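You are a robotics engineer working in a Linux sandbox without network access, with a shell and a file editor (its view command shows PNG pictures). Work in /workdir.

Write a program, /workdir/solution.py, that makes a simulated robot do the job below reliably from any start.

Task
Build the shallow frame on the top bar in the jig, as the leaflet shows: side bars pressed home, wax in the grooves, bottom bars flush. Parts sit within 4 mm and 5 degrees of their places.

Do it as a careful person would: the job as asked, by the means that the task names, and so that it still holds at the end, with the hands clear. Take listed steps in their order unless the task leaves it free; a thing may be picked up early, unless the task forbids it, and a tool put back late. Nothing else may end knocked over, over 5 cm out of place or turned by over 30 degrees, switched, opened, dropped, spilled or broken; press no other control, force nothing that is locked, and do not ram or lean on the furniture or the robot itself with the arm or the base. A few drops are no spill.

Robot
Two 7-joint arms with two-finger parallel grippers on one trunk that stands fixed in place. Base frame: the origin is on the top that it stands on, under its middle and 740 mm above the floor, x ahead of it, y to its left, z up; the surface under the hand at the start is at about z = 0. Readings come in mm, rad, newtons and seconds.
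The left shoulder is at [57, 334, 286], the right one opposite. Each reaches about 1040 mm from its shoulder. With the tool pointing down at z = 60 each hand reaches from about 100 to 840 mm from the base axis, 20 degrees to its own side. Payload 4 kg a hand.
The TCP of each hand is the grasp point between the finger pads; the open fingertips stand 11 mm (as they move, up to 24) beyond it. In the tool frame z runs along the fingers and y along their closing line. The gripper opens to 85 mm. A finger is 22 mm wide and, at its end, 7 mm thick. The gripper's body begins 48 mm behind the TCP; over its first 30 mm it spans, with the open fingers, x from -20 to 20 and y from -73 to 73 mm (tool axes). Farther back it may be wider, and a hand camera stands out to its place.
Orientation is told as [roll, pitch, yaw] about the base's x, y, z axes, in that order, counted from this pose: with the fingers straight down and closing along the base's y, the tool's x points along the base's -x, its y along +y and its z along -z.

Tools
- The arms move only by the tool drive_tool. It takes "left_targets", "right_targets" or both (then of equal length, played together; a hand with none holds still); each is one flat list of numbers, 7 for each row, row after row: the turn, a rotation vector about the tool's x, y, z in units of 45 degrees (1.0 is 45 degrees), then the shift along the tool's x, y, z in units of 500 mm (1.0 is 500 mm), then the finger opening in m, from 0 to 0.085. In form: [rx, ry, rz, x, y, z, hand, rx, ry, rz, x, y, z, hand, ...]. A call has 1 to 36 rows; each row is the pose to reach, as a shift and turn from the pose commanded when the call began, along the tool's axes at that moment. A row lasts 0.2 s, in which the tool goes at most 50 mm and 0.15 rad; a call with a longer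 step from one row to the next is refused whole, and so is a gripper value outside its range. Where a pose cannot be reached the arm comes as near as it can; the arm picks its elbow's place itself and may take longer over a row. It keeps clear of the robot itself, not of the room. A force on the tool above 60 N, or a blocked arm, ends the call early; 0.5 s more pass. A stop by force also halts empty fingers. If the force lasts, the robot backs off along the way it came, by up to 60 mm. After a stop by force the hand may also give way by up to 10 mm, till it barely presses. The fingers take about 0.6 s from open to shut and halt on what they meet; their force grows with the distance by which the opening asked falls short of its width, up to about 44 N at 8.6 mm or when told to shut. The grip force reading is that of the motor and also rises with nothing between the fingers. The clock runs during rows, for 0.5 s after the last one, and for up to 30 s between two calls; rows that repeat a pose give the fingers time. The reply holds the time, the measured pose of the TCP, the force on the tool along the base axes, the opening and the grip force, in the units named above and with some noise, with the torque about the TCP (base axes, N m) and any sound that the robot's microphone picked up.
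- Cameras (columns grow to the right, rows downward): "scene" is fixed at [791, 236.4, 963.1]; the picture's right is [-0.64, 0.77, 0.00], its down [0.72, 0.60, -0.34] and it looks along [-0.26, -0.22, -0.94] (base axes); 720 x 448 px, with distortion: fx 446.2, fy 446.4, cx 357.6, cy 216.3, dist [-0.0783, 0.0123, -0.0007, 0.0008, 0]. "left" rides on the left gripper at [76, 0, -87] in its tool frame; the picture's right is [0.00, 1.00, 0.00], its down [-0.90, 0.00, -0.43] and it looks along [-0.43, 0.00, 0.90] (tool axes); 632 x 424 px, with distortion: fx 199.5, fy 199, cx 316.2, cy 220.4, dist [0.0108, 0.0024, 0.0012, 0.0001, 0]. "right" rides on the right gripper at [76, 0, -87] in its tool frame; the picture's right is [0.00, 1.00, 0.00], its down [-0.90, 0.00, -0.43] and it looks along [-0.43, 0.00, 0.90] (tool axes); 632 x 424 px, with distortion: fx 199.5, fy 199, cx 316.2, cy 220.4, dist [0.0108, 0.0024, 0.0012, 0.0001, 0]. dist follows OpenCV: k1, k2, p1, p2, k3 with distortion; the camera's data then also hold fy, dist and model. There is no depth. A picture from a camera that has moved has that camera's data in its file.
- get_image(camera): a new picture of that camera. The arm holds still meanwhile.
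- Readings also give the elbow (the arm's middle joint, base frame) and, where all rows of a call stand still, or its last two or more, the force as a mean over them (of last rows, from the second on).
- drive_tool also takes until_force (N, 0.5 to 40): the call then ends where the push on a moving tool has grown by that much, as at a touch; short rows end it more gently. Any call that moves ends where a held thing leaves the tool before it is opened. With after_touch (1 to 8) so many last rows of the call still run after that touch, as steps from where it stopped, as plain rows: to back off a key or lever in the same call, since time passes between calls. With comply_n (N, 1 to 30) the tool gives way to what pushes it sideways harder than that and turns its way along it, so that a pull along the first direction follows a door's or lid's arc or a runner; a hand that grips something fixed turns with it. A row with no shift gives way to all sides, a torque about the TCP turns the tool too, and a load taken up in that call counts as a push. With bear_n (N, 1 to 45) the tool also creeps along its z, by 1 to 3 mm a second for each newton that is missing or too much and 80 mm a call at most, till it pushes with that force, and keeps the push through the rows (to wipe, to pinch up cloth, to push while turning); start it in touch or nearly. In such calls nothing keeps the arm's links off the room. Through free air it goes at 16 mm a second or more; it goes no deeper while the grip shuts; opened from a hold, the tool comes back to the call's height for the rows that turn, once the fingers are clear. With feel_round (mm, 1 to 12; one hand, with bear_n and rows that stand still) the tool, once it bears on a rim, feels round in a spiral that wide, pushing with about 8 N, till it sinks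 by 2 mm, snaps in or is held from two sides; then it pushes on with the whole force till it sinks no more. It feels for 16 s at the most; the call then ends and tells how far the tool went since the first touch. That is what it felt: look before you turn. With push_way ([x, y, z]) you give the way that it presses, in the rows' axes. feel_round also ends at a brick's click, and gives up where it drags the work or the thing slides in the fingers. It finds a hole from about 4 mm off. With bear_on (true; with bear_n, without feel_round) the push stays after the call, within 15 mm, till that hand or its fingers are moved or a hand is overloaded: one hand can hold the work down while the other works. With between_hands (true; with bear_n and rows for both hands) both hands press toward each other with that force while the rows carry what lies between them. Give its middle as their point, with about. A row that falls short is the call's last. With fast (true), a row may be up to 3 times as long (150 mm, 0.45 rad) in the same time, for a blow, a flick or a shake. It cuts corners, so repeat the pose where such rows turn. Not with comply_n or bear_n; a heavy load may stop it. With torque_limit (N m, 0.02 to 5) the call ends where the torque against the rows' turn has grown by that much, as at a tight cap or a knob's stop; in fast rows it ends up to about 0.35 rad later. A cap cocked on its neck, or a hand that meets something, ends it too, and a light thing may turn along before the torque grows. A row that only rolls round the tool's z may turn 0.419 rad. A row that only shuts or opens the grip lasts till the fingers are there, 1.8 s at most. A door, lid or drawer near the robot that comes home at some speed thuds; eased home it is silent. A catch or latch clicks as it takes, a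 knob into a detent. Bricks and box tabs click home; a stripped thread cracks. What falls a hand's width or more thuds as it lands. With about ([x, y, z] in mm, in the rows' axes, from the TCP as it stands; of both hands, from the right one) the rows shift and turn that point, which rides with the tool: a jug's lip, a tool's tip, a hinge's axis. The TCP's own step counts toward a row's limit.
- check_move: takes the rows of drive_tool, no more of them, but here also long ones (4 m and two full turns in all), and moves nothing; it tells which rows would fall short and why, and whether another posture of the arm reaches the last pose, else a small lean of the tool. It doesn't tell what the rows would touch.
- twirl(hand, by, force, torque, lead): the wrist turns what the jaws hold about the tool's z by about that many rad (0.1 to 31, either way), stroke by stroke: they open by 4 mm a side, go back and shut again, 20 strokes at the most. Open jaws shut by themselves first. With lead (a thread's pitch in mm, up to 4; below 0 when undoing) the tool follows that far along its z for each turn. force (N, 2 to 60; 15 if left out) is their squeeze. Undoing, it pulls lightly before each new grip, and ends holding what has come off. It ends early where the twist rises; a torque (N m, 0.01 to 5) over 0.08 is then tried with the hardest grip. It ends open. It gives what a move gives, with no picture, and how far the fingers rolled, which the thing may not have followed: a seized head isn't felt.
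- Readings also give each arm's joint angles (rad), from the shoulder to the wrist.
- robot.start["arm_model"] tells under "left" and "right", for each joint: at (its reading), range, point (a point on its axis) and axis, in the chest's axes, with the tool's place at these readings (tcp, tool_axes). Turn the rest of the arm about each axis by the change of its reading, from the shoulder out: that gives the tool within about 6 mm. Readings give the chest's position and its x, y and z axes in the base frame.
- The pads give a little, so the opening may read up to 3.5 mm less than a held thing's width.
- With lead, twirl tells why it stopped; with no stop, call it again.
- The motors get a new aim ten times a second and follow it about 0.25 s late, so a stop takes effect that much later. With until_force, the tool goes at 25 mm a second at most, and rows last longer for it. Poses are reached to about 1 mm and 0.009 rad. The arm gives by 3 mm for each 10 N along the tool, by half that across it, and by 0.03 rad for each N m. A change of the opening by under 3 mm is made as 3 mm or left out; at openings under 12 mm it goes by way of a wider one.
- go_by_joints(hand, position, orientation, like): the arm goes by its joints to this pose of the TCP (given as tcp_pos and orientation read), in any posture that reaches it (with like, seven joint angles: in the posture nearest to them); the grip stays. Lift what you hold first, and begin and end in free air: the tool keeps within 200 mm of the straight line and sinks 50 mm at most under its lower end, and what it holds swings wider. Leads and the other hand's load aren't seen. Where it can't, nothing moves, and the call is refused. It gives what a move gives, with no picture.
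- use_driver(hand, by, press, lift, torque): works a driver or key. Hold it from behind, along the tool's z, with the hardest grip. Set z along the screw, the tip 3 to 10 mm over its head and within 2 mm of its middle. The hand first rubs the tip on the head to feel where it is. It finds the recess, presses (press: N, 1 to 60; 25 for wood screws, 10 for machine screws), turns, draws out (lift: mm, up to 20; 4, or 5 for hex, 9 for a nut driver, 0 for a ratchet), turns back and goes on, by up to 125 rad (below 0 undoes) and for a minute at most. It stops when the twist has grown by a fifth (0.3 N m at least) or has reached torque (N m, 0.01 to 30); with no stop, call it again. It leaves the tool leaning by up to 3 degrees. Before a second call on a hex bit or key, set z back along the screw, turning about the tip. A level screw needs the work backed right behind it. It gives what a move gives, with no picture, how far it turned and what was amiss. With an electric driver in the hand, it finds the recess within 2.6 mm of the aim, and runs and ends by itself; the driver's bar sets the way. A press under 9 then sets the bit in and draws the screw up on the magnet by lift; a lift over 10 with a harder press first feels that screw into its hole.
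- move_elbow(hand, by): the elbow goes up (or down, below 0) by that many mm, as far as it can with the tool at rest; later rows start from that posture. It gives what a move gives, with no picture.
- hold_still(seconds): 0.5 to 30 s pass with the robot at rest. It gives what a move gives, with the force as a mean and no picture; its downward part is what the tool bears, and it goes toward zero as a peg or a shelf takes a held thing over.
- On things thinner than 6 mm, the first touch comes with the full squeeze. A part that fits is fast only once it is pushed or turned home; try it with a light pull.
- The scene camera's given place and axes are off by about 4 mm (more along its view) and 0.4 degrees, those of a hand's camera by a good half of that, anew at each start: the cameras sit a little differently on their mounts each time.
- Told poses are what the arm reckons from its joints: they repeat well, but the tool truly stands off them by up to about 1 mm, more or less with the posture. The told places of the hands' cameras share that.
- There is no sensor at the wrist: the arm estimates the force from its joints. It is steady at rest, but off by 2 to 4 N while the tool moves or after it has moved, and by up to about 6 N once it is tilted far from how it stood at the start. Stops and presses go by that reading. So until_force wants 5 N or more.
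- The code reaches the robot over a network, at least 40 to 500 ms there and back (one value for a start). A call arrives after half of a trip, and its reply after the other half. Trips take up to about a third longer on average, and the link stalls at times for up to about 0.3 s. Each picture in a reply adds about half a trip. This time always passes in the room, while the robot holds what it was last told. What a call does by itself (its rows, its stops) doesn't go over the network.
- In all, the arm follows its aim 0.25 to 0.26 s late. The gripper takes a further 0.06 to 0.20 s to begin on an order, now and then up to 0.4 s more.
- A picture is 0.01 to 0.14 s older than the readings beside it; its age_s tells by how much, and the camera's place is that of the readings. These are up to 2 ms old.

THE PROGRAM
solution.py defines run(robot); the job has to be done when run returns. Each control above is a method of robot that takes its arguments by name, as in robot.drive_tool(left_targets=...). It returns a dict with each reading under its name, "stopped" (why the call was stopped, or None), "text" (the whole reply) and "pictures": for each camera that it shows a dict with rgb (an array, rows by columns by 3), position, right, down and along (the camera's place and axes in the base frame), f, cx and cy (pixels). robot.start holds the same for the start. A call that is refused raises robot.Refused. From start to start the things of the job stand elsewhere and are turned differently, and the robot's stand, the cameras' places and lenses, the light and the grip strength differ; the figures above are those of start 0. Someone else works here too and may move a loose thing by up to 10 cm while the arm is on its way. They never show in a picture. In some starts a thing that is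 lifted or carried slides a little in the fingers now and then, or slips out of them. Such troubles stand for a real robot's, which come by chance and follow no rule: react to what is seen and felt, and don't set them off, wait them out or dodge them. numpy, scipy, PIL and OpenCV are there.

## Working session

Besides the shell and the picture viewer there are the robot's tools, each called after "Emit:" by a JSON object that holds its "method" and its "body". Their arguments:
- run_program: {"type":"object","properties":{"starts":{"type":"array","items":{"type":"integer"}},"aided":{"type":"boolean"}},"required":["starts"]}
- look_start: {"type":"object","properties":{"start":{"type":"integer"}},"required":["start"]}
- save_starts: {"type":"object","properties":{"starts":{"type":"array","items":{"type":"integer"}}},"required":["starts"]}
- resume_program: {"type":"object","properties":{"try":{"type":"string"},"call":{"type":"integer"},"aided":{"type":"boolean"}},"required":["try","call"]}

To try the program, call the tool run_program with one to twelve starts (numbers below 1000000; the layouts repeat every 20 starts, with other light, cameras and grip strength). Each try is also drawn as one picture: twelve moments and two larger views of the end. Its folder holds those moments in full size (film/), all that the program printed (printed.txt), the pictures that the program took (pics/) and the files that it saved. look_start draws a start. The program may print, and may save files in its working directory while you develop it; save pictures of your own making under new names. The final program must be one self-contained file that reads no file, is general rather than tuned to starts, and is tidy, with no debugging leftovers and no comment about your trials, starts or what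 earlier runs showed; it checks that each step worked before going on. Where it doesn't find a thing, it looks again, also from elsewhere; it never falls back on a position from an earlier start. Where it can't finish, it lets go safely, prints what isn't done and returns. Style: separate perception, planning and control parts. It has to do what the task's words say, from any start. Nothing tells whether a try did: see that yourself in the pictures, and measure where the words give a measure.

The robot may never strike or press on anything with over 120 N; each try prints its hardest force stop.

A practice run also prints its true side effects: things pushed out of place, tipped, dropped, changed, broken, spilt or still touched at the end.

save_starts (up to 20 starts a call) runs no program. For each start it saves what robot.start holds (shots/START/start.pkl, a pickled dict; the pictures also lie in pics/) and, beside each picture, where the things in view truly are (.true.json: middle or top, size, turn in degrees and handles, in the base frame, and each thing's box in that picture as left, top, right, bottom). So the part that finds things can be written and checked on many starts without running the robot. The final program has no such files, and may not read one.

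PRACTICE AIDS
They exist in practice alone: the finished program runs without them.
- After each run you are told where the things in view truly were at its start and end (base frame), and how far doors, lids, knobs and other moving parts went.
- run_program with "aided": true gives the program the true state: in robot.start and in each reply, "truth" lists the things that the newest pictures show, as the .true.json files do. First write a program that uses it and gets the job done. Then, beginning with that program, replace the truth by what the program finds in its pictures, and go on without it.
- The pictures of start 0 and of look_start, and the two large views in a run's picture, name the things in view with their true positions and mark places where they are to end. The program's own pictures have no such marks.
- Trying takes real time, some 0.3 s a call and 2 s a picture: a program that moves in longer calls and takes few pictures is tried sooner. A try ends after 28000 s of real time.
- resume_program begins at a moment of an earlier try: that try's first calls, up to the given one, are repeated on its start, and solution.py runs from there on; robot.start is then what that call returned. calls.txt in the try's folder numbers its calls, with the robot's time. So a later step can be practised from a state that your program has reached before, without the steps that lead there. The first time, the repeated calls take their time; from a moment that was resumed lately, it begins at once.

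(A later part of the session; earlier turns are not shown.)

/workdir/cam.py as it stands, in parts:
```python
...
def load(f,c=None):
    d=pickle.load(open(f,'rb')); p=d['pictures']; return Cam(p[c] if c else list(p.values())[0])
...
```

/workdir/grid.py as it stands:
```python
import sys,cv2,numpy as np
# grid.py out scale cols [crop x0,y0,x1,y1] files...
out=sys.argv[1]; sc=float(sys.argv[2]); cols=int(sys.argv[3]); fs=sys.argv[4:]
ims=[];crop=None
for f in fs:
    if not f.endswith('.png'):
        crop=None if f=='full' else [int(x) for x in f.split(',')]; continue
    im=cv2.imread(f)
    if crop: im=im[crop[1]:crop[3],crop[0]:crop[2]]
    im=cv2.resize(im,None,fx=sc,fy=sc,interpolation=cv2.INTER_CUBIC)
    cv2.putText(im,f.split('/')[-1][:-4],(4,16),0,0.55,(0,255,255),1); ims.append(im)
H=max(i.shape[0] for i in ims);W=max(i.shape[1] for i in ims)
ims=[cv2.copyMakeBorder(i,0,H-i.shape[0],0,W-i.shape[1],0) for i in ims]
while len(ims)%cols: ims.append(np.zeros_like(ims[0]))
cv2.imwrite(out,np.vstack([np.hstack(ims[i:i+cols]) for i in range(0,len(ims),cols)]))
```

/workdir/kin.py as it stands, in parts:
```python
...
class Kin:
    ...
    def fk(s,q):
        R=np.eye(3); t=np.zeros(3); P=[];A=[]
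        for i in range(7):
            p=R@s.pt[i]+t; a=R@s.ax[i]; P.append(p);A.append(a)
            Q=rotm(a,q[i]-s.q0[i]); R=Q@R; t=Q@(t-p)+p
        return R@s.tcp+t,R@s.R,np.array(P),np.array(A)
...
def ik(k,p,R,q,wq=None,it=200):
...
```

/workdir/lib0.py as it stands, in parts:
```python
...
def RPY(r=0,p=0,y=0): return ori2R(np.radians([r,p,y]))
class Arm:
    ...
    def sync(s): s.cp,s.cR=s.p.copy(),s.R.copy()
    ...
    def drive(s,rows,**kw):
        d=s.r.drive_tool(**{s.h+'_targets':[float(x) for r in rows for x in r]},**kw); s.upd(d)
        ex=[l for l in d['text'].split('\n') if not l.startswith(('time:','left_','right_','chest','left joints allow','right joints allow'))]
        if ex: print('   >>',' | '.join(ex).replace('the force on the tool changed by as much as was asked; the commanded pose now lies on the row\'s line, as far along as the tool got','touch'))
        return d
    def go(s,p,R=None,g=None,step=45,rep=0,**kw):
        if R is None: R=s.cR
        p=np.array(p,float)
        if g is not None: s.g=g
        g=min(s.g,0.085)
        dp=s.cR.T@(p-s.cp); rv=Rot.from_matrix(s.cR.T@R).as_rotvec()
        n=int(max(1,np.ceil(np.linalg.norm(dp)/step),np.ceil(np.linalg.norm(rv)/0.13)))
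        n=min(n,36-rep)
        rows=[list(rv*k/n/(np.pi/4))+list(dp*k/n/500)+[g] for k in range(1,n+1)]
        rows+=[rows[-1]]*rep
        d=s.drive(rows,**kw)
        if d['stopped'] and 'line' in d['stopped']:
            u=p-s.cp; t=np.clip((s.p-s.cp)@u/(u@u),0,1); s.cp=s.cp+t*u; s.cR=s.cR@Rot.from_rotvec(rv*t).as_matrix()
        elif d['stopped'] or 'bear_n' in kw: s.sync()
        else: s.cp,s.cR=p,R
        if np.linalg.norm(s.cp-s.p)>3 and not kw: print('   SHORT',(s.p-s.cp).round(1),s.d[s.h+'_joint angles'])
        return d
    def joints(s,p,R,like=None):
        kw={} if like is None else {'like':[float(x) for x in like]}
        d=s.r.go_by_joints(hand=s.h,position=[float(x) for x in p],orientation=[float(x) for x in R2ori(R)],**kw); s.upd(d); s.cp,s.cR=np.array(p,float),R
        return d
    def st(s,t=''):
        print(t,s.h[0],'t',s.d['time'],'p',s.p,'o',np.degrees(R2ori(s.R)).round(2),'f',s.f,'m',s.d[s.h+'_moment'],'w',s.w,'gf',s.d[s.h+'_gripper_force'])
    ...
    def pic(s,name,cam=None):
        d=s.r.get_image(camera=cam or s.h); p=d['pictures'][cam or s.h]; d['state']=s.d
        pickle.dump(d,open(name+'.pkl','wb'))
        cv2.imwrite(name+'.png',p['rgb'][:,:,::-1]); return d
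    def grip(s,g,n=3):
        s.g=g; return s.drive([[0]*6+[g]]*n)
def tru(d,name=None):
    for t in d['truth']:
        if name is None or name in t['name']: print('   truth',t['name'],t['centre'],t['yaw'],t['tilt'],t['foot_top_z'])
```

View /workdir/v/a.png

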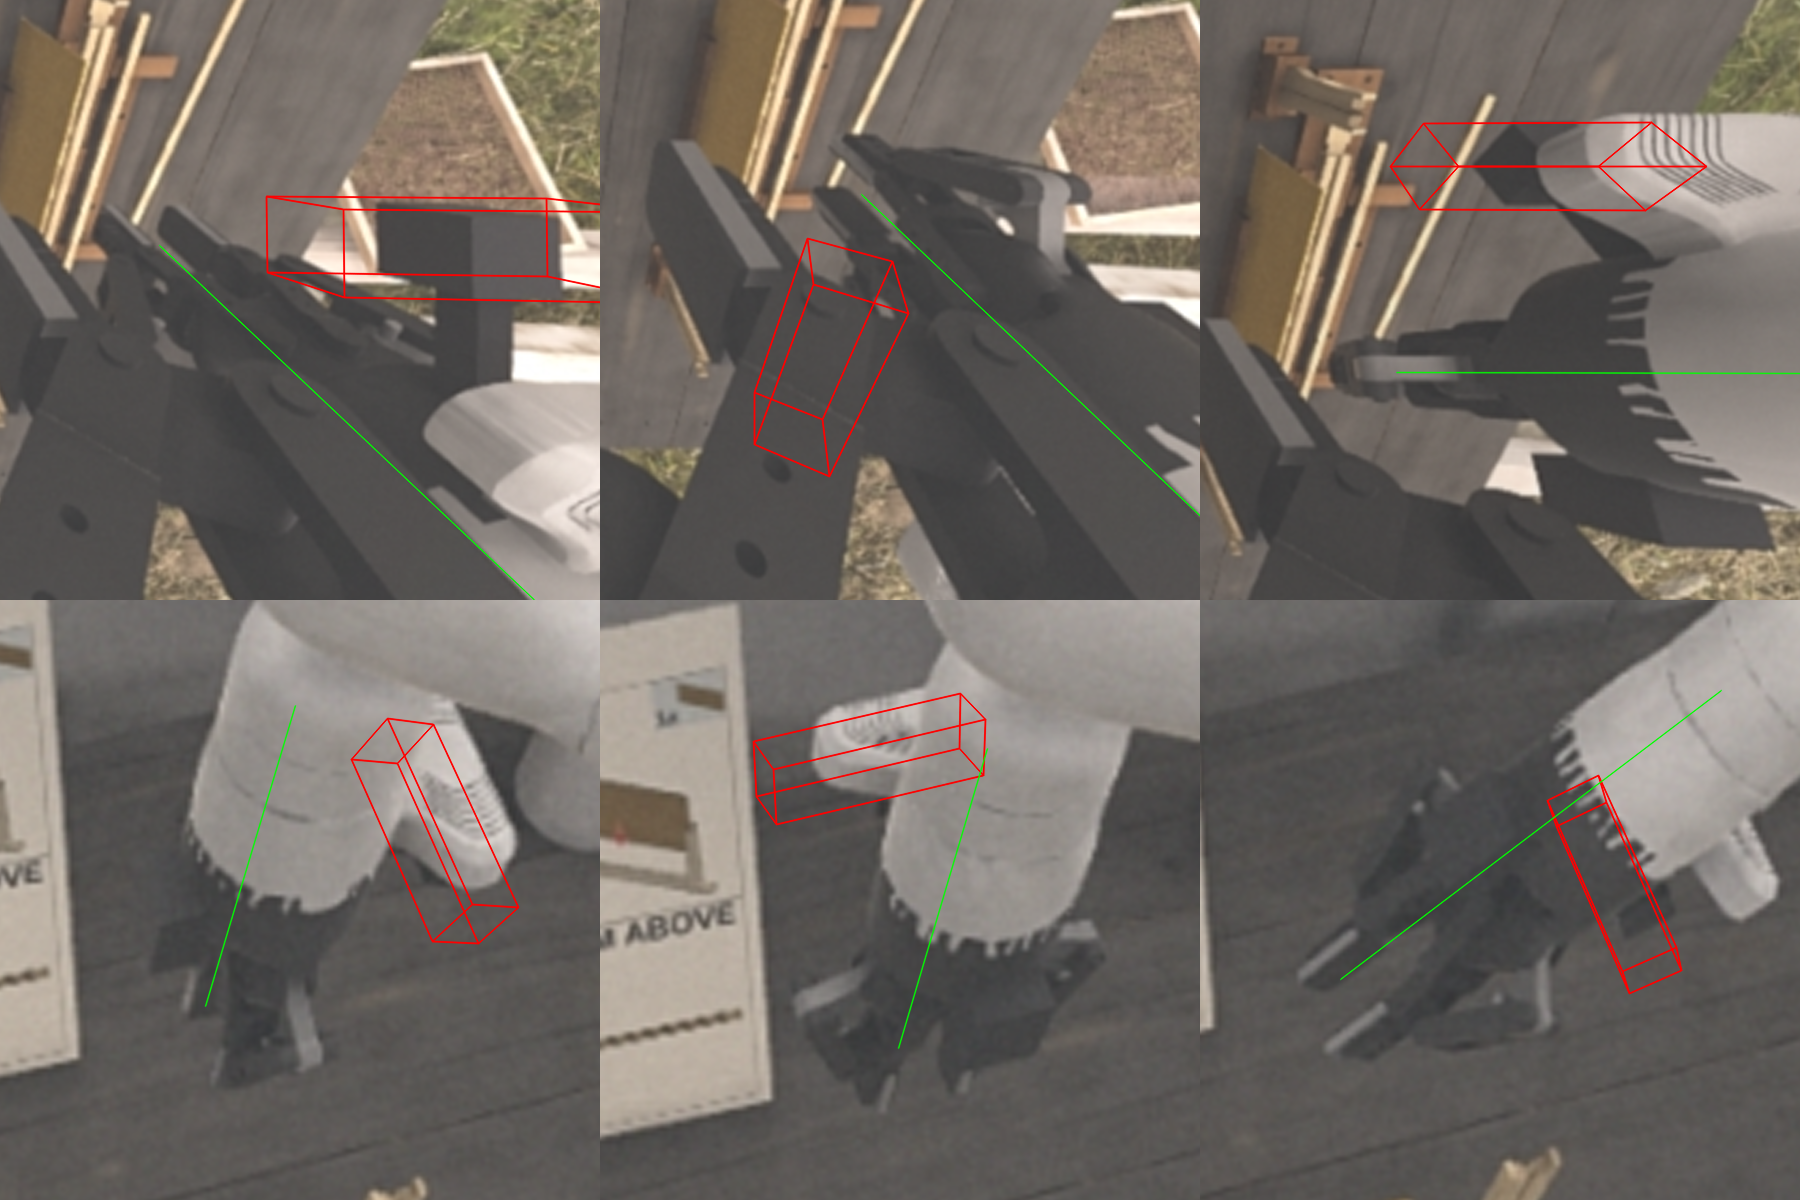

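```bash
cd /workdir; cat >> kin.py <<'E'

def sweep(k,p,R,q0):
    out=[]
    lim=k.lim.copy(); k.lim=k.lim*0+np.array([-9,9])
    q,e,pts=ik(k,p,R,q0)
    for sgn in (1,-1):
        qq=q.copy(); prev=None
        for i in range(60):
            P,Rm,pts,A=k.fk(qq); J=np.vstack([np.cross(A,P-pts).T,300*A.T]); n=np.linalg.svd(J)[2][-1]
            if prev is None: n*=sgn*np.sign(n[2])
            elif n@prev<0: n=-n
            prev=n; qq,e,pts=ik(k,p,R,qq+0.1*n); out.append((sgn*(i+1),qq.copy(),pts[3].copy(),e))
    k.lim=lim
    return sorted(out,key=lambda t:t[0])
E
python3 - <<'E'
import sys; sys.path.insert(0,'/workdir')
from kin import *
np.set_printoptions(precision=2,suppress=True,linewidth=200)
d=pickle.load(open('/workdir/shots/19/start.pkl','rb')); k=Kin(d,'left')
q0=[0.15,0.63,-0.5,1.12,0.28,1.45,2.5]
for name,p,R in [('nearneck',[406,32,150],RPY(0,-35,-90)),('nearneck+40',[446,32,150],RPY(0,-35,-90)),('nearpick',[345,-35,140],RPY(0,-25,-90)),('nearpick480',[245,-35,140],RPY(0,-25,-90))]:
    print(name)
    for i,q,el,e in sweep(k,np.array(p,float),R,q0):
        if i%4==0 and -32<=i<=0: print('  ',i,q,el.round(0))
E
```

```text
nearneck
   -32 [-0.02  1.96 -2.57  2.06  1.69  2.02  2.98] [450. 356. 129.]
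   -28 [-0.18  1.85 -2.33  2.06  1.61  1.77  2.98] [456. 418. 174.]
   -24 [-0.31  1.7  -2.12  2.05  1.53  1.51  2.99] [454. 471. 236.]
   -20 [-0.4   1.53 -1.92  2.05  1.44  1.25  3.03] [441. 507. 310.]
   -16 [-0.46  1.34 -1.73  2.05  1.32  0.99  3.1 ] [420. 523. 388.]
   -12 [-0.48  1.15 -1.55  2.05  1.16  0.76  3.21] [393. 518. 462.]
   -8 [-0.47  1.   -1.39  2.05  0.95  0.58  3.39] [367. 499. 519.]
   -4 [-0.44  0.88 -1.25  2.05  0.71  0.46  3.62] [345. 476. 558.]
nearneck+40
   -32 [ 0.03  1.99 -2.67  1.94  1.78  2.09  3.14] [445. 338. 116.]
   -28 [-0.13  1.9  -2.43  1.93  1.67  1.86  3.12] [454. 400. 154.]
   -24 [-0.27  1.77 -2.2   1.93  1.57  1.61  3.12] [454. 455. 208.]
   -20 [-0.37  1.61 -1.98  1.93  1.46  1.36  3.14] [447. 497. 276.]
   -16 [-0.44  1.43 -1.78  1.92  1.33  1.11  3.2 ] [430. 519. 351.]
   -12 [-0.47  1.25 -1.6   1.92  1.16  0.88  3.31] [408. 521. 425.]
   -8 [-0.47  1.09 -1.42  1.92  0.96  0.69  3.47] [385. 506. 487.]
   -4 [-0.44  0.96 -1.27  1.93  0.72  0.56  3.67] [364. 484. 533.]
nearpick
   -32 [ 0.25  1.86 -2.46  2.03  1.75  2.11  2.71] [455. 246. 168.]
   -28 [ 0.11  1.74 -2.23  2.03  1.65  1.85  2.69] [475. 301. 221.]
   -24 [-0.01  1.57 -2.03  2.02  1.56  1.59  2.7 ] [481. 347. 290.]
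   -20 [-0.09  1.39 -1.83  2.02  1.47  1.32  2.72] [470. 379. 367.]
   -16 [-0.13  1.2  -1.64  2.02  1.35  1.06  2.78] [444. 393. 445.]
   -12 [-0.14  1.01 -1.46  2.02  1.21  0.82  2.88] [408. 389. 515.]
   -8 [-0.1   0.85 -1.27  2.02  1.01  0.63  3.04] [369. 372. 569.]
   -4 [-0.04  0.73 -1.1   2.02  0.78  0.5   3.24] [335. 351. 604.]
nearpick480
   -32 [ 0.28  1.69 -2.24  2.24  1.6   1.9   2.3 ] [466. 229. 241.]
   -28 [ 0.16  1.52 -2.05  2.24  1.56  1.62  2.31] [477. 278. 312.]
   -24 [ 0.07  1.33 -1.86  2.24  1.51  1.34  2.33] [467. 316. 391.]
   -20 [ 0.01  1.13 -1.69  2.23  1.45  1.06  2.38] [438. 339. 472.]
   -16 [-0.01  0.92 -1.51  2.23  1.36  0.79  2.45] [392. 345. 544.]
   -12 [ 0.02  0.74 -1.32  2.23  1.23  0.55  2.57] [340. 336. 600.]
   -8 [ 0.08  0.61 -1.14  2.24  1.02  0.39  2.76] [295. 320. 635.]
   -4 [ 0.16  0.52 -1.    2.24  0.78  0.29  2.99] [264. 306. 653.]
```

```bash
cd /workdir; cat > body.py <<'E'
def press(L,p,R,top,n,dz=2):
    z=L.cp[2]
    for k in range(1,n+1):
        d=L.go([p[0],p[1],z-dz*k],rep=2); L.st('push%d'%k)
        if 'snap' in d['text'] or L.f[2]>top: break
def run(robot):
    L=Arm(robot,'left'); Rr=Arm(robot,'right')
    Rr.go([330,-300,450],RPY())
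    R=RPY(0,-25,-90)
    L.joints([345,20,260],R,[-0.14,1.01,-1.46,2.02,1.21,0.82,2.88]); L.q(); L.st(); L.pic('a0')
    L.go([345,-15,185],g=0.05); L.pic('a1');L.q()
    L.go([345,-35,138]); L.pic('a2'); L.q()
    L.grip(0); L.st('grip')
    L.go([345,-35,200],step=10); L.st('lift'); tru(L.pic('a3'),'side')
    L.go([345,32,260]); L.q()
    R=RPY(0,-25,0)
    L.go([500,60,260],R); L.q(); L.pic('a4')
    L.go([753.5,32,230],R); L.q(); L.pic('a5')
    L.go([753.5,32,168],R); L.st(); L.pic('a6')
    L.go([753.5,32,135],until_force=6,step=3); L.st('touch'); tru(L.pic('a7'),'side')
    press(L,[753.5,32],R,22,8); tru(L.pic('a8'),'side')
    L.go([753.5,32,L.p[2]],rep=2); L.st('relax')
    L.grip(0.05); L.go([735,32,200]); tru(L.pic('a9'),'side')
    R=RPY(0,-35,0)
    L.go([760,-35,220],R,g=0.03); L.pic('b0')
    L.go([790,-35,181]); L.pic('b1')
    L.go([815,-35,143]); L.pic('b2'); L.q()
    L.grip(0); L.st('grip')
    L.go([815,-35,200],step=10); L.st('lift'); tru(L.pic('b3'),'side')
    L.go([780,-35,310]);L.q()
    L.go([600,60,320]);L.q()
    R=RPY(0,-35,-90)
    d=L.joints([406.5,60,300],R,[-0.44,0.88,-1.25,2.05,0.71,0.46,3.62-6.283]); L.q(); L.st(); L.pic('b4')
    L.go([406.5,32,173],R); L.st(); L.q(); L.pic('b6')
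    L.go([406.5,32,135],until_force=6,step=3); L.st('touch'); tru(L.pic('b7'),'side')
    press(L,[406.5,32],R,22,8); tru(L.pic('b8'),'side')
    L.go([406.5,32,L.p[2]],rep=2); L.st('relax')
    L.grip(0.03); L.go([406.5,70,210]); tru(L.pic('b9'),'side')
    L.go([406.5,70,280])
    L.joints([520,50,280],RPY(),[0.15,0.63,-0.5,1.12,0.28,1.45,2.5]); L.q(); L.st(); tru(L.pic('c0'))
E
cat lib0.py body.py > solution.py
```

```text
(no output)
```

Emit:
{"method": "run_program", "body": {"starts": [19], "aided": true}}

```text
start 19: the program crashed; ended at 58 s after 44 calls; force stops 0; side effects: sf side0 is still touched; picture: runs/009_start19/film.png
truly, at the start (base frame, mm): wax foundation sheet middle [580.0, -37.0, 70.0], turned 180.0 degrees; frame bottom bar middle [538.0, 160.0, 4.0], turned 175.0 degrees; frame bottom bar middle [580.0, 77.0, 18.0], turned 180.0 degrees; frame side bar middle [815.0, -35.0, 78.0], turned -90.0 degrees; frame side bar middle [345.0, -35.0, 78.0], turned -90.0 degrees; leaflet middle [652.0, -335.0, 133.0], turned 177.0 degrees; frame top bar middle [580.0, 32.0, 23.0], turned 180.0 degrees
truly, at the end (base frame, mm): wax foundation sheet middle [580.0, -37.0, 70.0], turned 180.0 degrees; frame bottom bar middle [538.0, 160.0, 4.0], turned 175.0 degrees; frame bottom bar middle [580.0, 77.0, 18.0], turned 180.0 degrees; frame side bar middle [600.0, 60.0, 254.0], turned -90.0 degrees; frame side bar middle [753.0, 33.0, 86.0], turned 0.0 degrees; frame top bar middle [580.0, 32.0, 23.0], turned -180.0 degrees
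[754.7  31.6 145.3] o [  0.06 -25.38   0.  ] f [-2.2  2.6 12.5] m [-0.07, 0.09, 0.0] w 28.1 gf 37.3
   SHORT [ 1.8 -0.3 11.8] [0.134, 1.164, -1.08, 0.951, 1.339, 1.201, 2.103]
push6 l t 36.3 p [755.3  31.7 145.2] o [  0.  -25.5   0. ] f [-2.2  2.6 14.5] m [-0.08, 0.07, -0.01] w 28.1 gf 37.7
   SHORT [ 1.6 -0.2 13.8] [0.133, 1.162, -1.079, 0.958, 1.34, 1.197, 2.098]
push7 l t 37.6 p [755.1  31.8 145.2] o [  0.   -25.73   0.  ] f [-1.7  2.5 15.1] m [-0.09, 0.05, 0.0] w 28.1 gf 37.7
   SHORT [ 1.7 -0.2 15.7] [0.133, 1.161, -1.079, 0.96, 1.34, 1.196, 2.096]
push8 l t 39.1 p [755.2  31.8 145.1] o [ -0.06 -25.78   0.11] f [-1.8  2.5 17.1] m [-0.07, 0.06, 0.01] w 28.1 gf 37.9
   truth frame side bar [815.0, -35.0, 78.0] -90.0 0 [8.0, 148.0]
   truth frame side bar [755.0, 32.0, 85.0] 0.0 1 [15.0, 155.0]
relax l t 40.9 p [754.2  32.5 145.5] o [  0.11 -25.32  -0.11] f [0.2 0.7 0.9] m [-0.07, -0.21, 0.1] w 28.1 gf 37.4
   truth frame side bar [815.0, -35.0, 78.0] -90.0 0 [8.0, 148.0]
   truth frame side bar [753.0, 33.0, 86.0] 0.0 0 [16.0, 155.0]
   q [0.328, 1.262, -0.993, 0.672, 1.443, 1.121, 2.121] elbow [440.9, 209.1, 419.0]
grip l t 50.9 p [815.1 -35.  143.1] o [ -0.11 -35.12   0.11] f [-0.6  1.9  1.1] m [-0.19, 0.06, -0.19] w 8.9 gf 37.8
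lift l t 52.9 p [815.1 -35.1 200.1] o [ -0.23 -35.12   0.11] f [ 0.1  1.2 -0.7] m [-0.15, -0.04, -0.17] w 8.9 gf 37.9
   truth frame side bar [815.0, -35.0, 135.0] -90.0 0 [65.0, 205.0]
   truth frame side bar [753.0, 33.0, 86.0] 0.0 0 [16.0, 155.0]
   q [0.394, 1.066, -1.047, 0.511, 1.339, 1.365, 2.299] elbow [401.2, 197.0, 493.9]
   q [-0.051, 0.674, -1.229, 1.503, 1.243, 1.234, 1.782] elbow [317.1, 353.1, 619.0]
Traceback (most recent call last):
  File "solution.py", line 84, in run
    d=L.joints([406.5,60,300],R,[-0.44,0.88,-1.25,2.05,0.71,0.46,3.62-6.283]); L.q(); L.st(); L.pic('b4')
  File "solution.py", line 38, in joints
    d=s.r.go_by_joints(hand=s.h,position=[float(x) for x in p],orientation=[float(x) for x in R2ori(R)],**kw); s.upd(d); s.cp,s.cR=np.array(p,float),R
Refused: it found no way there; nothing moved
```

```bash
cd /workdir; python3 - <<'E'
s=open('lib0.py').read()
s=s.replace("    def joints(s","""    def path(s,poses,**kw):
        rows=[list(Rot.from_matrix(s.cR.T@R).as_rotvec()/(np.pi/4))+list(s.cR.T@(np.array(p,float)-s.cp)/500)+[min(s.g,0.085)] for p,R in poses]
        d=s.drive(rows,**kw); s.cp,s.cR=np.array(poses[-1][0],float),poses[-1][1]
        if d['stopped']: s.sync()
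        return d
    def roll(s,a):
        n=int(np.ceil(abs(a)/2.5))
        for i in range(n):
            s.path([(s.cp,s.cR@Rot.from_rotvec([0,0,a/n*k/8]).as_matrix()) for k in range(1,9)])
    def joints(s""")
s=s.replace("if np.linalg.norm(s.cp-s.p)>3 and not kw:","if np.linalg.norm(s.cp-s.p)>3 and not kw and not rep:")
open('lib0.py','w').write(s)
E
cat > body.py <<'E'
def press(L,p,top,n,dz=2):
    z=L.cp[2]
    for k in range(1,n+1):
        d=L.go([p[0],p[1],z-dz*k],rep=2); L.st('push%d'%k)
        if 'snap' in d['text'] or L.f[2]>top: break
def run(robot):
    L=Arm(robot,'left'); L.g=0; L.cR=RPY(0,-35,0)
    L.go([450,60,320]); L.q()
    L.roll(-np.pi); L.q()
    R=RPY(0,-35,-90)
    L.go([406.5,60,320],R@Rot.from_rotvec([0,0,np.pi]).as_matrix()); L.q()
    L.roll(-np.pi); L.q(); L.st(); L.pic('b4')
    L.go([406.5,32,230],R); L.st(); L.q(); L.pic('b5')
    L.go([406.5,32,173],R); L.st(); L.q(); L.pic('b6')
    L.go([406.5,32,135],until_force=6,step=3); L.st('touch'); tru(L.pic('b7'),'side')
    press(L,[406.5,32],22,10,3); tru(L.pic('b8'),'side')
    L.go([406.5,32,L.p[2]],rep=2); L.st('relax')
    L.grip(0.03); L.go([406.5,70,210]); tru(L.pic('b9'),'side')
    L.go([406.5,70,280])
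    L.roll(np.pi)
    L.go([450,60,280],RPY(0,0,0)@Rot.from_rotvec([0,0,np.pi]).as_matrix()); L.q()
    L.roll(np.pi); L.q()
    L.joints([520,50,280],RPY(),[0.15,0.63,-0.5,1.12,0.28,1.45,2.5]); L.q(); L.st(); tru(L.pic('c0'))
    R=RPY(0,-20,0); tip=R@[11,0,24]
    L.go(np.array([753.5,32,175])-tip,R,g=0.017); L.q(); L.pic('c1')
    p=np.array([753.5,32,145])-tip
    L.go(p,until_force=6,step=3); L.st('touch'); tru(L.pic('c2'),'side')
    press(L,p,40,14,3); tru(L.pic('c3'),'side')
    L.go(np.array([753.5,32,175])-tip); tru(L.pic('c4'),'side')
E
cat lib0.py body.py > solution.py
```

```text
(no output)
```

Emit:
{"method": "resume_program", "body": {"try": "runs/009_start19", "call": 57, "aided": true}}

```text
refused: call: 1 to 43 in that try
```

```bash
cd /workdir; tail -5 runs/009_start19/calls.txt
```

```text
39 50.9 s drive_tool
40 52.9 s drive_tool
41 53.1 s get_image
42 54.7 s drive_tool
43 57.4 s drive_tool
```

Emit:
{"method": "resume_program", "body": {"try": "runs/009_start19", "call": 43, "aided": true}}

```text
start 19: the program ran to its end; ended at 126 s after 43 calls; force stops 0; side effects: none; picture: runs/010_start19/film.png
truly, at the start (base frame, mm): wax foundation sheet middle [580.0, -37.0, 70.0], turned 180.0 degrees; frame bottom bar middle [538.0, 160.0, 4.0], turned 175.0 degrees; frame bottom bar middle [580.0, 77.0, 18.0], turned 180.0 degrees; frame side bar middle [815.0, -35.0, 78.0], turned -90.0 degrees; frame side bar middle [345.0, -35.0, 78.0], turned -90.0 degrees; leaflet middle [652.0, -335.0, 133.0], turned 177.0 degrees; frame top bar middle [580.0, 32.0, 23.0], turned 180.0 degrees
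truly, at the end (base frame, mm): wax foundation sheet middle [580.0, -37.0, 70.0], turned 180.0 degrees; frame bottom bar middle [538.0, 160.0, 4.0], turned 175.0 degrees; frame bottom bar middle [580.0, 77.0, 18.0], turned 180.0 degrees; frame side bar middle [406.0, 32.0, 84.0], turned 180.0 degrees; frame side bar middle [753.0, 32.0, 84.0], turned 0.0 degrees; frame top bar middle [580.0, 32.0, 23.0], turned 180.0 degrees; leaflet middle [652.0, -335.0, 133.0], turned 177.0 degrees
54.0]
   truth frame side bar [754.0, 32.0, 86.0] 0.0 0 [16.0, 155.0]
relax l t 87.6 p [406.2  31.2 150. ] o [  0.17 -35.29 -90.18] f [ 1.1 -0.7  0.4] m [-0.27, 0.09, 0.06] w 8.9 gf 37.9
   truth frame side bar [406.0, 32.0, 84.0] 180.0 0 [15.0, 154.0]
   truth frame side bar [753.0, 32.0, 86.0] 0.0 1 [16.0, 156.0]
   q [0.054, 0.585, -0.955, 1.395, 0.475, 1.4, -1.007] elbow [288.1, 325.9, 639.9]
   q [-0.066, 0.983, -1.681, 1.388, 0.998, 1.759, 1.731] elbow [404.8, 365.3, 525.0]
   q [0.281, 0.632, -0.522, 1.14, 0.3, 1.447, 2.388] elbow [297.9, 268.0, 627.0]
 l t 109.2 p [520.1  50.  280. ] o [0.11 0.11 0.  ] f [-0.9  0.2 -0.3] m [-0.14, -0.23, -0.11] w 30.0 gf 0.1
   truth wax foundation sheet [580.0, -37.0, 70.0] 180.0 1 [8.0, 132.0]
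   truth frame bottom bar [538.0, 160.0, 4.0] 175.0 0 [0.0, 8.0]
   truth frame bottom bar [580.0, 77.0, 18.0] 180.0 0 [14.0, 22.0]
   truth frame side bar [406.0, 32.0, 84.0] 180.0 0 [15.0, 154.0]
   truth frame side bar [753.0, 32.0, 86.0] 0.0 1 [16.0, 156.0]
   truth frame top bar [580.0, 32.0, 23.0] 180.0 0 [14.0, 32.0]
   truth leaflet [652.0, -335.0, 133.0] 177.0 0 [0.0, 265.0]
   q [0.354, 1.009, -0.393, 0.675, 0.536, 1.216, 2.501] elbow [395.0, 213.0, 512.0]
   >> stopped in row 10 (left hand): touch
touch l t 115.2 p [756.6  31.6 181. ] o [ -0.17 -20.34   0.17] f [0.4 0.2 1.5] m [-0.06, 0.06, 0.0] w 17.0 gf 0.0
   truth frame side bar [406.0, 32.0, 84.0] 180.0 0 [15.0, 154.0]
   truth frame side bar [754.0, 32.0, 86.0] 0.0 1 [16.0, 155.0]
push1 l t 117.0 p [756.1  31.2 180.8] o [ -0.17 -20.     0.23] f [-0.3  0.4  2.9] m [-0.1, -0.09, -0.06] w 17.0 gf 0.3
push2 l t 118.4 p [756.4  31.2 180.6] o [ -0.29 -20.23   0.23] f [-0.5  0.   6.2] m [-0.08, -0.07, -0.08] w 17.0 gf 0.4
push3 l t 119.8 p [757.2  31.5 180.3] o [ -0.4  -20.4    0.29] f [-0.6 -0.4  9.4] m [-0.08, -0.09, -0.06] w 17.0 gf 0.0
push4 l t 121.2 p [757.2  31.  180.3] o [ -0.4  -20.51   0.29] f [-0.3 -0.4 12. ] m [-0.07, -0.01, -0.04] w 17.0 gf 0.1
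push5 l t 122.6 p [758.4  30.9 180. ] o [ -0.57 -20.68   0.29] f [-0.2  0.1 14.8] m [-0.16, -0.03, -0.08] w 17.0 gf 0.0
   >> heard: snap
push6 l t 124.0 p [757.7  30.3 179.1] o [ -0.52 -20.68   0.29] f [-0.9  0.8 16.5] m [-0.01, 0.21, -0.1] w 17.0 gf 0.6
   truth frame side bar [406.0, 32.0, 84.0] 180.0 0 [15.0, 154.0]
   truth frame side bar [755.0, 31.0, 84.0] 0.0 1 [14.0, 154.0]
   truth frame side bar [406.0, 32.0, 84.0] 180.0 0 [15.0, 154.0]
   truth frame side bar [753.0, 32.0, 84.0] 0.0 0 [15.0, 154.0]
```

```bash
cd /workdir/runs/010_start19; head -26 printed.txt | cut -c1-200; A=../009_start19; python3 /workdir/grid.py /workdir/v/a.png 1.6 4 166,0,466,330 $A/a1.png $A/a2.png $A/a4.png $A/a6.png $A/b1.png $A/b2.png b4.png b6.png; tail -3 calls.txt
```

```text
   q [-0.096, 0.445, -1.386, 1.834, 1.108, 1.227, 1.499] elbow [232.8, 357.0, 667.9]
   q [0.223, 0.211, -0.808, 1.838, 0.831, 0.962, -1.421] elbow [143.0, 319.1, 698.2]
   q [-0.663, 0.862, -1.784, 1.794, 0.597, 1.014, 0.426] elbow [301.0, 534.0, 564.0]
   q [-0.534, 0.309, -1.014, 1.796, -0.361, 0.942, -1.81] elbow [161.1, 400.0, 688.0]
 l t 73.0 p [406.1  60.5 320.8] o [  0.17 -35.01 -90.24] f [-0.9  0.6  0.3] m [-0.04, -0.12, 0.06] w 8.9 gf 38.5
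 l t 74.8 p [405.7  31.7 230.4] o [  0.17 -35.01 -90.24] f [-1.5  0.   0.9] m [0.05, -0.18, 0.25] w 8.9 gf 37.7
   q [-0.335, 0.461, -0.913, 1.95, -0.305, 0.621, -1.813] elbow [230.0, 398.0, 665.0]
 l t 76.5 p [405.7  32.3 172.2] o [  0.23 -35.07 -90.24] f [-0.7  0.3  0.4] m [0.04, -0.05, 0.21] w 8.9 gf 37.8
   q [-0.288, 0.586, -0.878, 2.033, -0.255, 0.438, -1.787] elbow [277.1, 403.1, 639.0]
   >> stopped in row 9 (left hand): touch
touch l t 79.7 p [406.8  32.1 151.2] o [  0.23 -35.01 -90.18] f [-0.7 -1.3  2.5] m [0.13, 0.01, 0.2] w 8.9 gf 37.8
   truth frame side bar [407.0, 32.0, 86.0] 180.0 0 [16.0, 155.0]
   truth frame side bar [754.0, 32.0, 86.0] 0.0 0 [16.0, 155.0]
push1 l t 81.5 p [406.8  31.9 151.1] o [  0.23 -35.01 -90.18] f [-1.9  0.4  9.1] m [0.03, -0.03, 0.24] w 8.9 gf 37.4
push2 l t 82.9 p [406.8  31.8 151. ] o [  0.34 -35.01 -90.3 ] f [-2.4  0.8 16. ] m [0.08, 0.02, 0.27] w 8.9 gf 37.1
push3 l t 84.3 p [407.   30.9 151. ] o [  0.4  -35.07 -90.3 ] f [-2.7  0.7 22. ] m [0.0, 0.14, 0.19] w 9.2 gf 37.7
   >> heard: snap
push4 l t 85.8 p [406.7  31.3 149.8] o [  0.4  -35.41 -90.41] f [-3.   1.7 26.5] m [-0.15, 0.29, 0.15] w 9.2 gf 38.4
   truth frame side bar [407.0, 32.0, 84.0] 180.0 0 [15.0, 154.0]
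   truth frame side bar [754.0, 32.0, 86.0] 0.0 0 [16.0, 155.0]
relax l t 87.6 p [406.2  31.2 150. ] o [  0.17 -35.29 -90.18] f [ 1.1 -0.7  0.4] m [-0.27, 0.09, 0.06] w 8.9 gf 37.9
   truth frame side bar [406.0, 32.0, 84.0] 180.0 0 [15.0, 154.0]
   truth frame side bar [753.0, 32.0, 86.0] 0.0 1 [16.0, 156.0]
   q [0.054, 0.585, -0.955, 1.395, 0.475, 1.4, -1.007] elbow [288.1, 325.9, 639.9]
   q [-0.066, 0.983, -1.681, 1.388, 0.998, 1.759, 1.731] elbow [404.8, 365.3, 525.0]
   q [0.281, 0.632, -0.522, 1.14, 0.3, 1.447, 2.388] elbow [297.9, 268.0, 627.0]
84 124.3 s get_image
85 125.5 s drive_tool
86 125.9 s get_image
```

View /workdir/v/a.png

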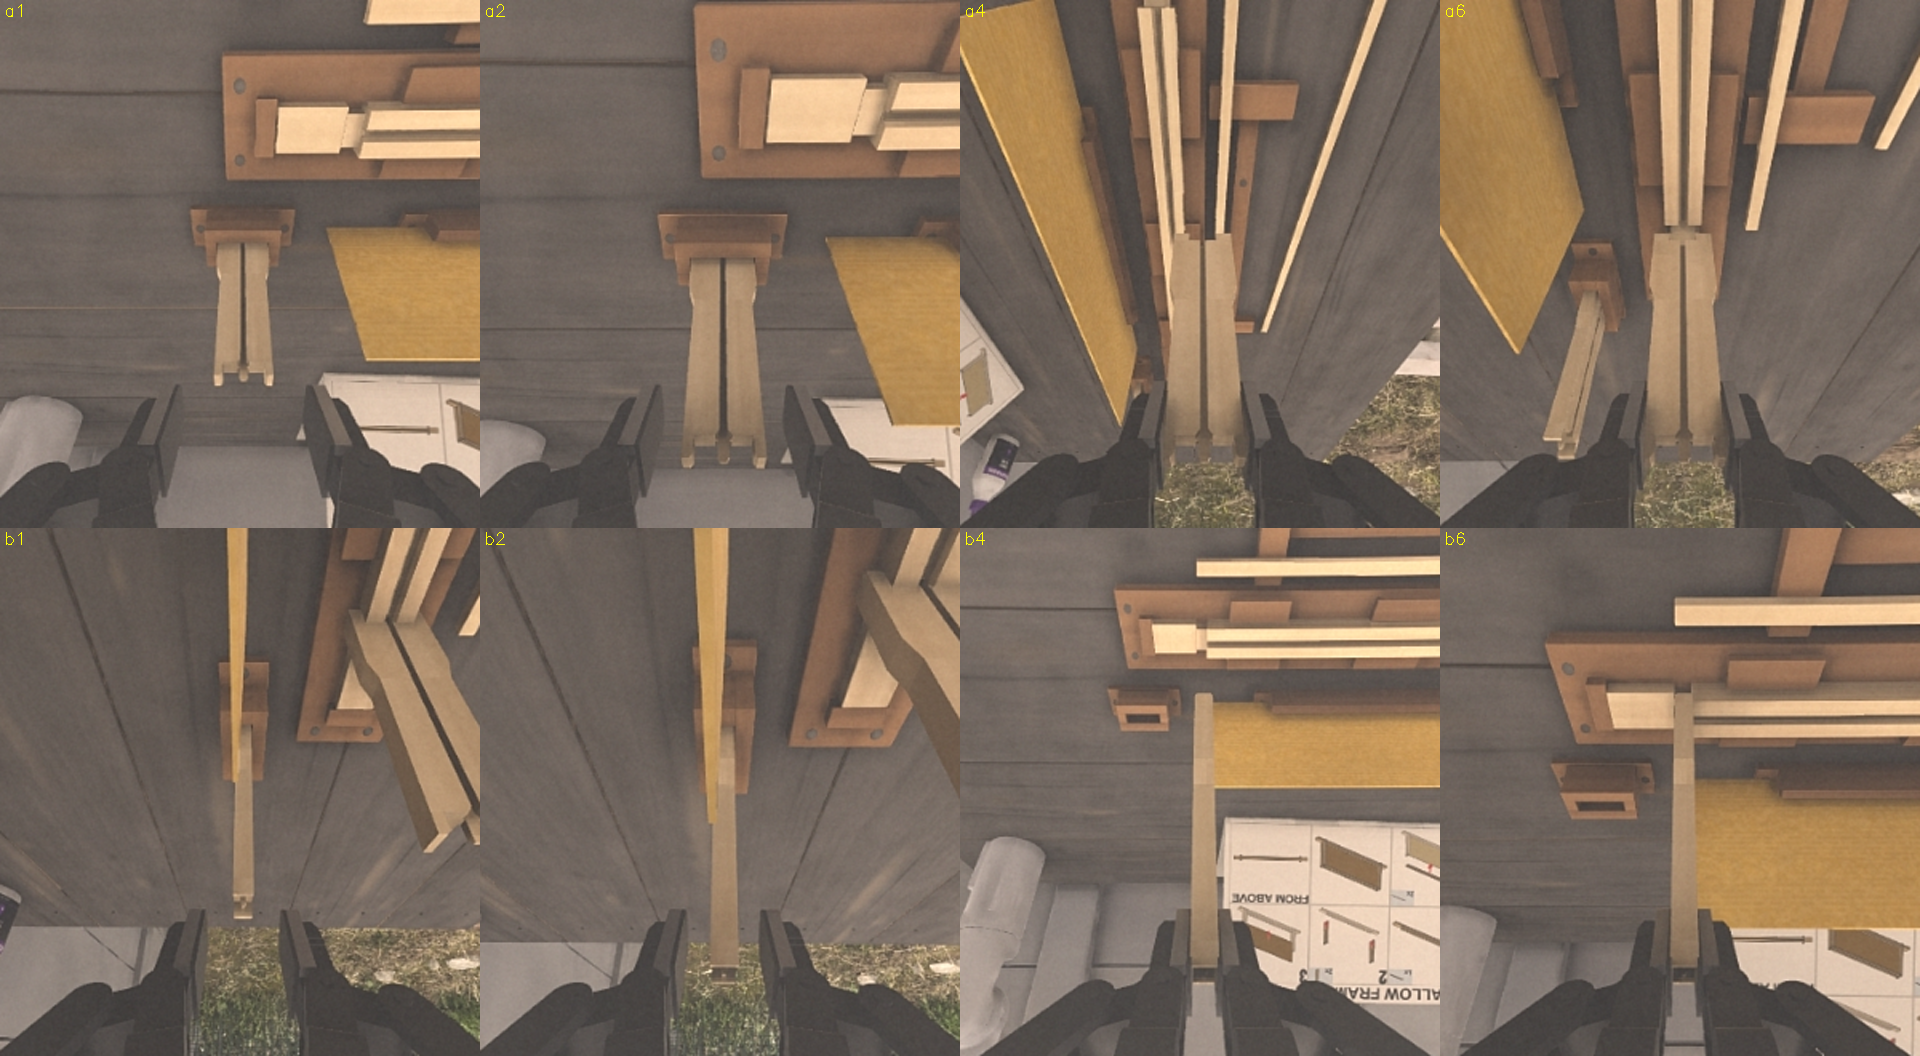

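```bash
cd /workdir; cat > body.py <<'E'
def run(robot):
    L=Arm(robot,'left'); L.cR=RPY(0,-20,0)
    L.go([700,32,260],g=0.03)
    L.go([580,32,260],RPY()); L.pic('w0')
    L.go([580,-37,220]); L.pic('w1')
    L.go([580,-37,165]); L.pic('w2')
    L.go([580,-37,128]); L.pic('w3')
    L.grip(0); L.st('grip'); tru(L.pic('w4'),'wax')
    L.go([580,-37,180],step=10); L.st()
    L.go([580,-37,300],step=20); tru(L.pic('w5'),'wax')
    L.go([580,32,300],step=20); tru(L.pic('w6'),'wax'); L.pic('w6r','right'); L.pic('w6s','scene')
    L.go([580,32,276],step=20); L.st(); tru(L.pic('w7'),'wax')
    for z in (272,268,264,260,250):
        L.go([580,32,z],until_force=5,step=2); L.st()
    tru(L.pic('w8'),'wax')
    L.go([580,32,135],until_force=5,step=5); L.st(); tru(L.pic('w9'),'wax')
    z=L.cp[2]
    for k in range(1,4): L.go([580,32,z-2*k],rep=2); L.st('push')
    tru(L.pic('w10'),'wax')
    L.go([580,32,L.p[2]]); L.grip(0.03); L.go([580,32,220]); tru(L.pic('w11'))
E
cat lib0.py body.py > solution.py
```

```text
(no output)
```

Emit:
{"method": "resume_program", "body": {"try": "runs/010_start19", "call": 85, "aided": true}}

```text
start 19: the program ran to its end; ended at 166 s after 36 calls; force stops 0; side effects: none; picture: runs/011_start19/film.png
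truly, at the start (base frame, mm): wax foundation sheet middle [580.0, -37.0, 70.0], turned 180.0 degrees; frame bottom bar middle [538.0, 160.0, 4.0], turned 175.0 degrees; frame bottom bar middle [580.0, 77.0, 18.0], turned 180.0 degrees; frame side bar middle [815.0, -35.0, 78.0], turned -90.0 degrees; frame side bar middle [345.0, -35.0, 78.0], turned -90.0 degrees; leaflet middle [652.0, -335.0, 133.0], turned 177.0 degrees; frame top bar middle [580.0, 32.0, 23.0], turned 180.0 degrees
truly, at the end (base frame, mm): wax foundation sheet middle [580.0, 32.0, 134.0], turned -180.0 degrees; frame bottom bar middle [538.0, 160.0, 4.0], turned 175.0 degrees; frame bottom bar middle [580.0, 77.0, 18.0], turned 180.0 degrees; frame side bar middle [407.0, 32.0, 84.0], turned -180.0 degrees; frame side bar middle [754.0, 32.0, 84.0], turned 0.0 degrees; frame top bar middle [580.0, 32.0, 23.0], turned -180.0 degrees; leaflet middle [652.0, -335.0, 133.0], turned 177.0 degrees
grip l t 135.4 p [579.5 -36.1 128.4] o [0.23 0.   0.06] f [-2.2  1.3 -0.7] m [0.04, -0.36, -0.02] w 1.9 gf 31.4
   truth wax foundation sheet [580.0, -36.0, 70.0] 180.0 0 [8.0, 132.0]
 l t 137.9 p [579.9 -36.9 180.1] o [0.   0.   0.11] f [-1.7  1.4 -0.9] m [-0.25, -0.22, 0.02] w 1.9 gf 31.9
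   truth wax foundation sheet [580.0, -37.0, 242.0] -180.0 0 [180.0, 304.0]
   truth wax foundation sheet [580.0, 32.0, 242.0] -180.0 0 [180.0, 304.0]
 l t 144.5 p [580.2  32.2 276.4] o [0.   0.   0.23] f [-1.4  1.4  0.4] m [-0.26, -0.33, 0.14] w 1.9 gf 31.5
   truth wax foundation sheet [580.0, 32.0, 218.0] -180.0 0 [156.0, 280.0]
 l t 146.1 p [580.1  32.  272.6] o [0.   0.   0.23] f [-1.4  1.7 -0.9] m [-0.27, -0.32, 0.1] w 1.9 gf 31.4
 l t 147.3 p [579.9  32.  268.2] o [0.   0.   0.11] f [-1.5  0.8 -1.4] m [-0.13, -0.33, 0.16] w 1.9 gf 31.0
 l t 148.5 p [580.1  32.9 264.4] o [0.   0.   0.11] f [-1.4  1.3 -0.4] m [-0.26, -0.33, 0.12] w 1.9 gf 32.0
 l t 149.7 p [580.3  32.6 260.7] o [0.   0.   0.11] f [-0.9  0.7 -1.4] m [-0.22, -0.24, 0.14] w 1.9 gf 31.3
 l t 151.5 p [580.2  32.2 250.3] o [0.   0.   0.11] f [-0.2  0.4 -0.2] m [-0.11, -0.09, 0.12] w 1.9 gf 31.7
   truth wax foundation sheet [580.0, 32.0, 192.0] -180.0 0 [130.0, 254.0]
   >> stopped in row 13 (left hand): touch
 l t 155.4 p [579.9  32.  194.3] o [0.   0.11 0.11] f [-1.   1.2 -1.2] m [-0.18, -0.01, -0.04] w 1.9 gf 31.7
   truth wax foundation sheet [581.0, 32.0, 136.0] -180.0 1 [72.0, 200.0]
push l t 157.3 p [579.   31.6 193.3] o [ 0.11 -0.29  0.17] f [-3.1  0.8  1.4] m [-0.07, -0.21, 0.01] w 1.9 gf 31.5
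push l t 158.7 p [578.8  31.6 192.8] o [ 0.   -0.4   0.11] f [-5.5  0.5  3.6] m [0.01, -0.41, 0.02] w 1.9 gf 31.2
push l t 160.1 p [578.6  31.6 192. ] o [ 0.11 -0.4   0.11] f [-7.3  2.   6.8] m [-0.08, -0.42, 0.06] w 1.9 gf 31.2
   truth wax foundation sheet [580.0, 32.0, 134.0] -180.0 1 [67.0, 200.0]
   truth wax foundation sheet [580.0, 32.0, 134.0] -180.0 1 [67.0, 200.0]
   truth frame bottom bar [538.0, 160.0, 4.0] 175.0 0 [0.0, 8.0]
   truth frame bottom bar [580.0, 77.0, 18.0] 180.0 0 [14.0, 22.0]
   truth frame side bar [407.0, 32.0, 84.0] -180.0 0 [15.0, 154.0]
   truth frame side bar [754.0, 32.0, 84.0] 0.0 0 [15.0, 154.0]
   truth frame top bar [580.0, 32.0, 23.0] -180.0 0 [14.0, 32.0]
   truth leaflet [652.0, -335.0, 133.0] 177.0 0 [0.0, 265.0]
```

```bash
cd /workdir/runs/011_start19; python3 /workdir/grid.py /workdir/v/a.png 1 3 w0.png w2.png w6.png w7.png w6r.png w11.png; tail -22 calls.txt | head -14
```

```text
100 141.9 s drive_tool
101 142.2 s get_image
102 142.7 s get_image
103 143.1 s get_image
104 144.5 s drive_tool
105 144.8 s get_image
106 146.1 s drive_tool
107 147.3 s drive_tool
108 148.5 s drive_tool
109 149.7 s drive_tool
110 151.5 s drive_tool
111 151.8 s get_image
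112 155.4 s drive_tool
113 155.7 s get_image
```

View /workdir/v/a.png

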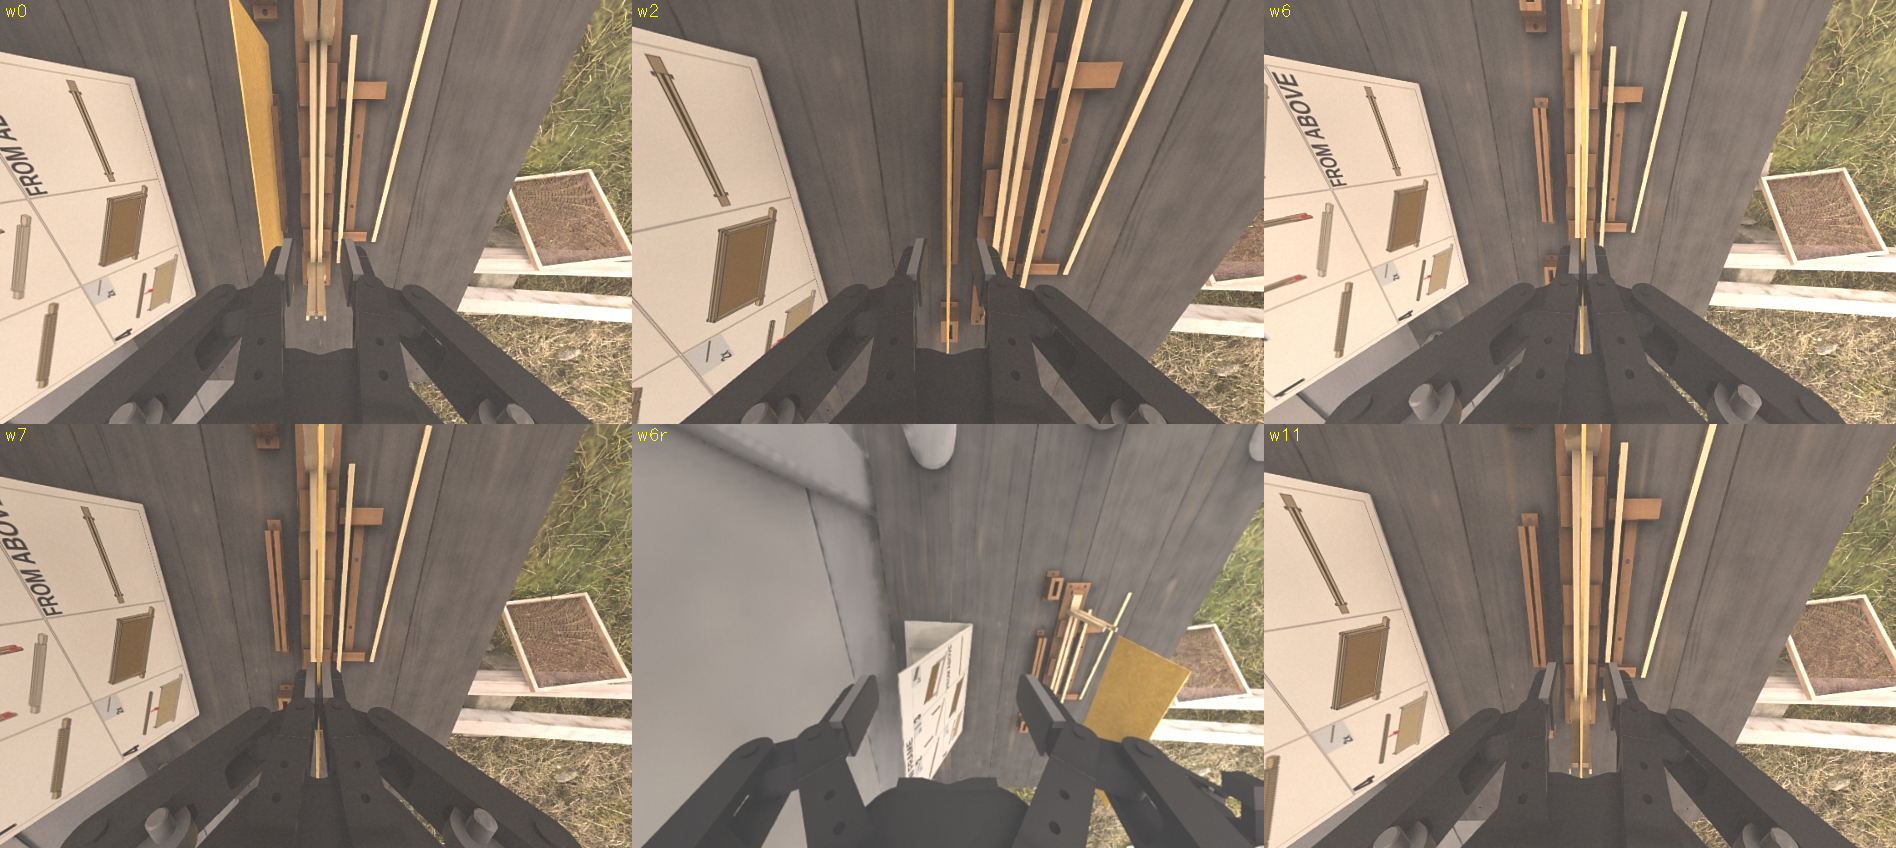

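```bash
cd /workdir; cat > body.py <<'E'
def run(robot):
    L=Arm(robot,'left'); L.cR=RPY(); L.g=0; L.cp=np.array([580,32,250.])
    def T(n): 
        d=robot.get_image(camera='scene'); tru(d,'wax')
    for dx in (-1,0):
        L.go([580+dx,32,250])
        for z in range(240,140,-10):
            d=L.go([580+dx,32,z],until_force=5,step=5); L.st()
            if d['stopped']: break
        T(0)
        L.go([580+dx,32,250],step=10); L.st('up'); T(0)
    L.grip(0.008); L.st('released'); T(0)
    L.go([580,32,280]); tru(L.pic('w11'))
E
cat lib0.py body.py > solution.py
```

```text
(no output)
```

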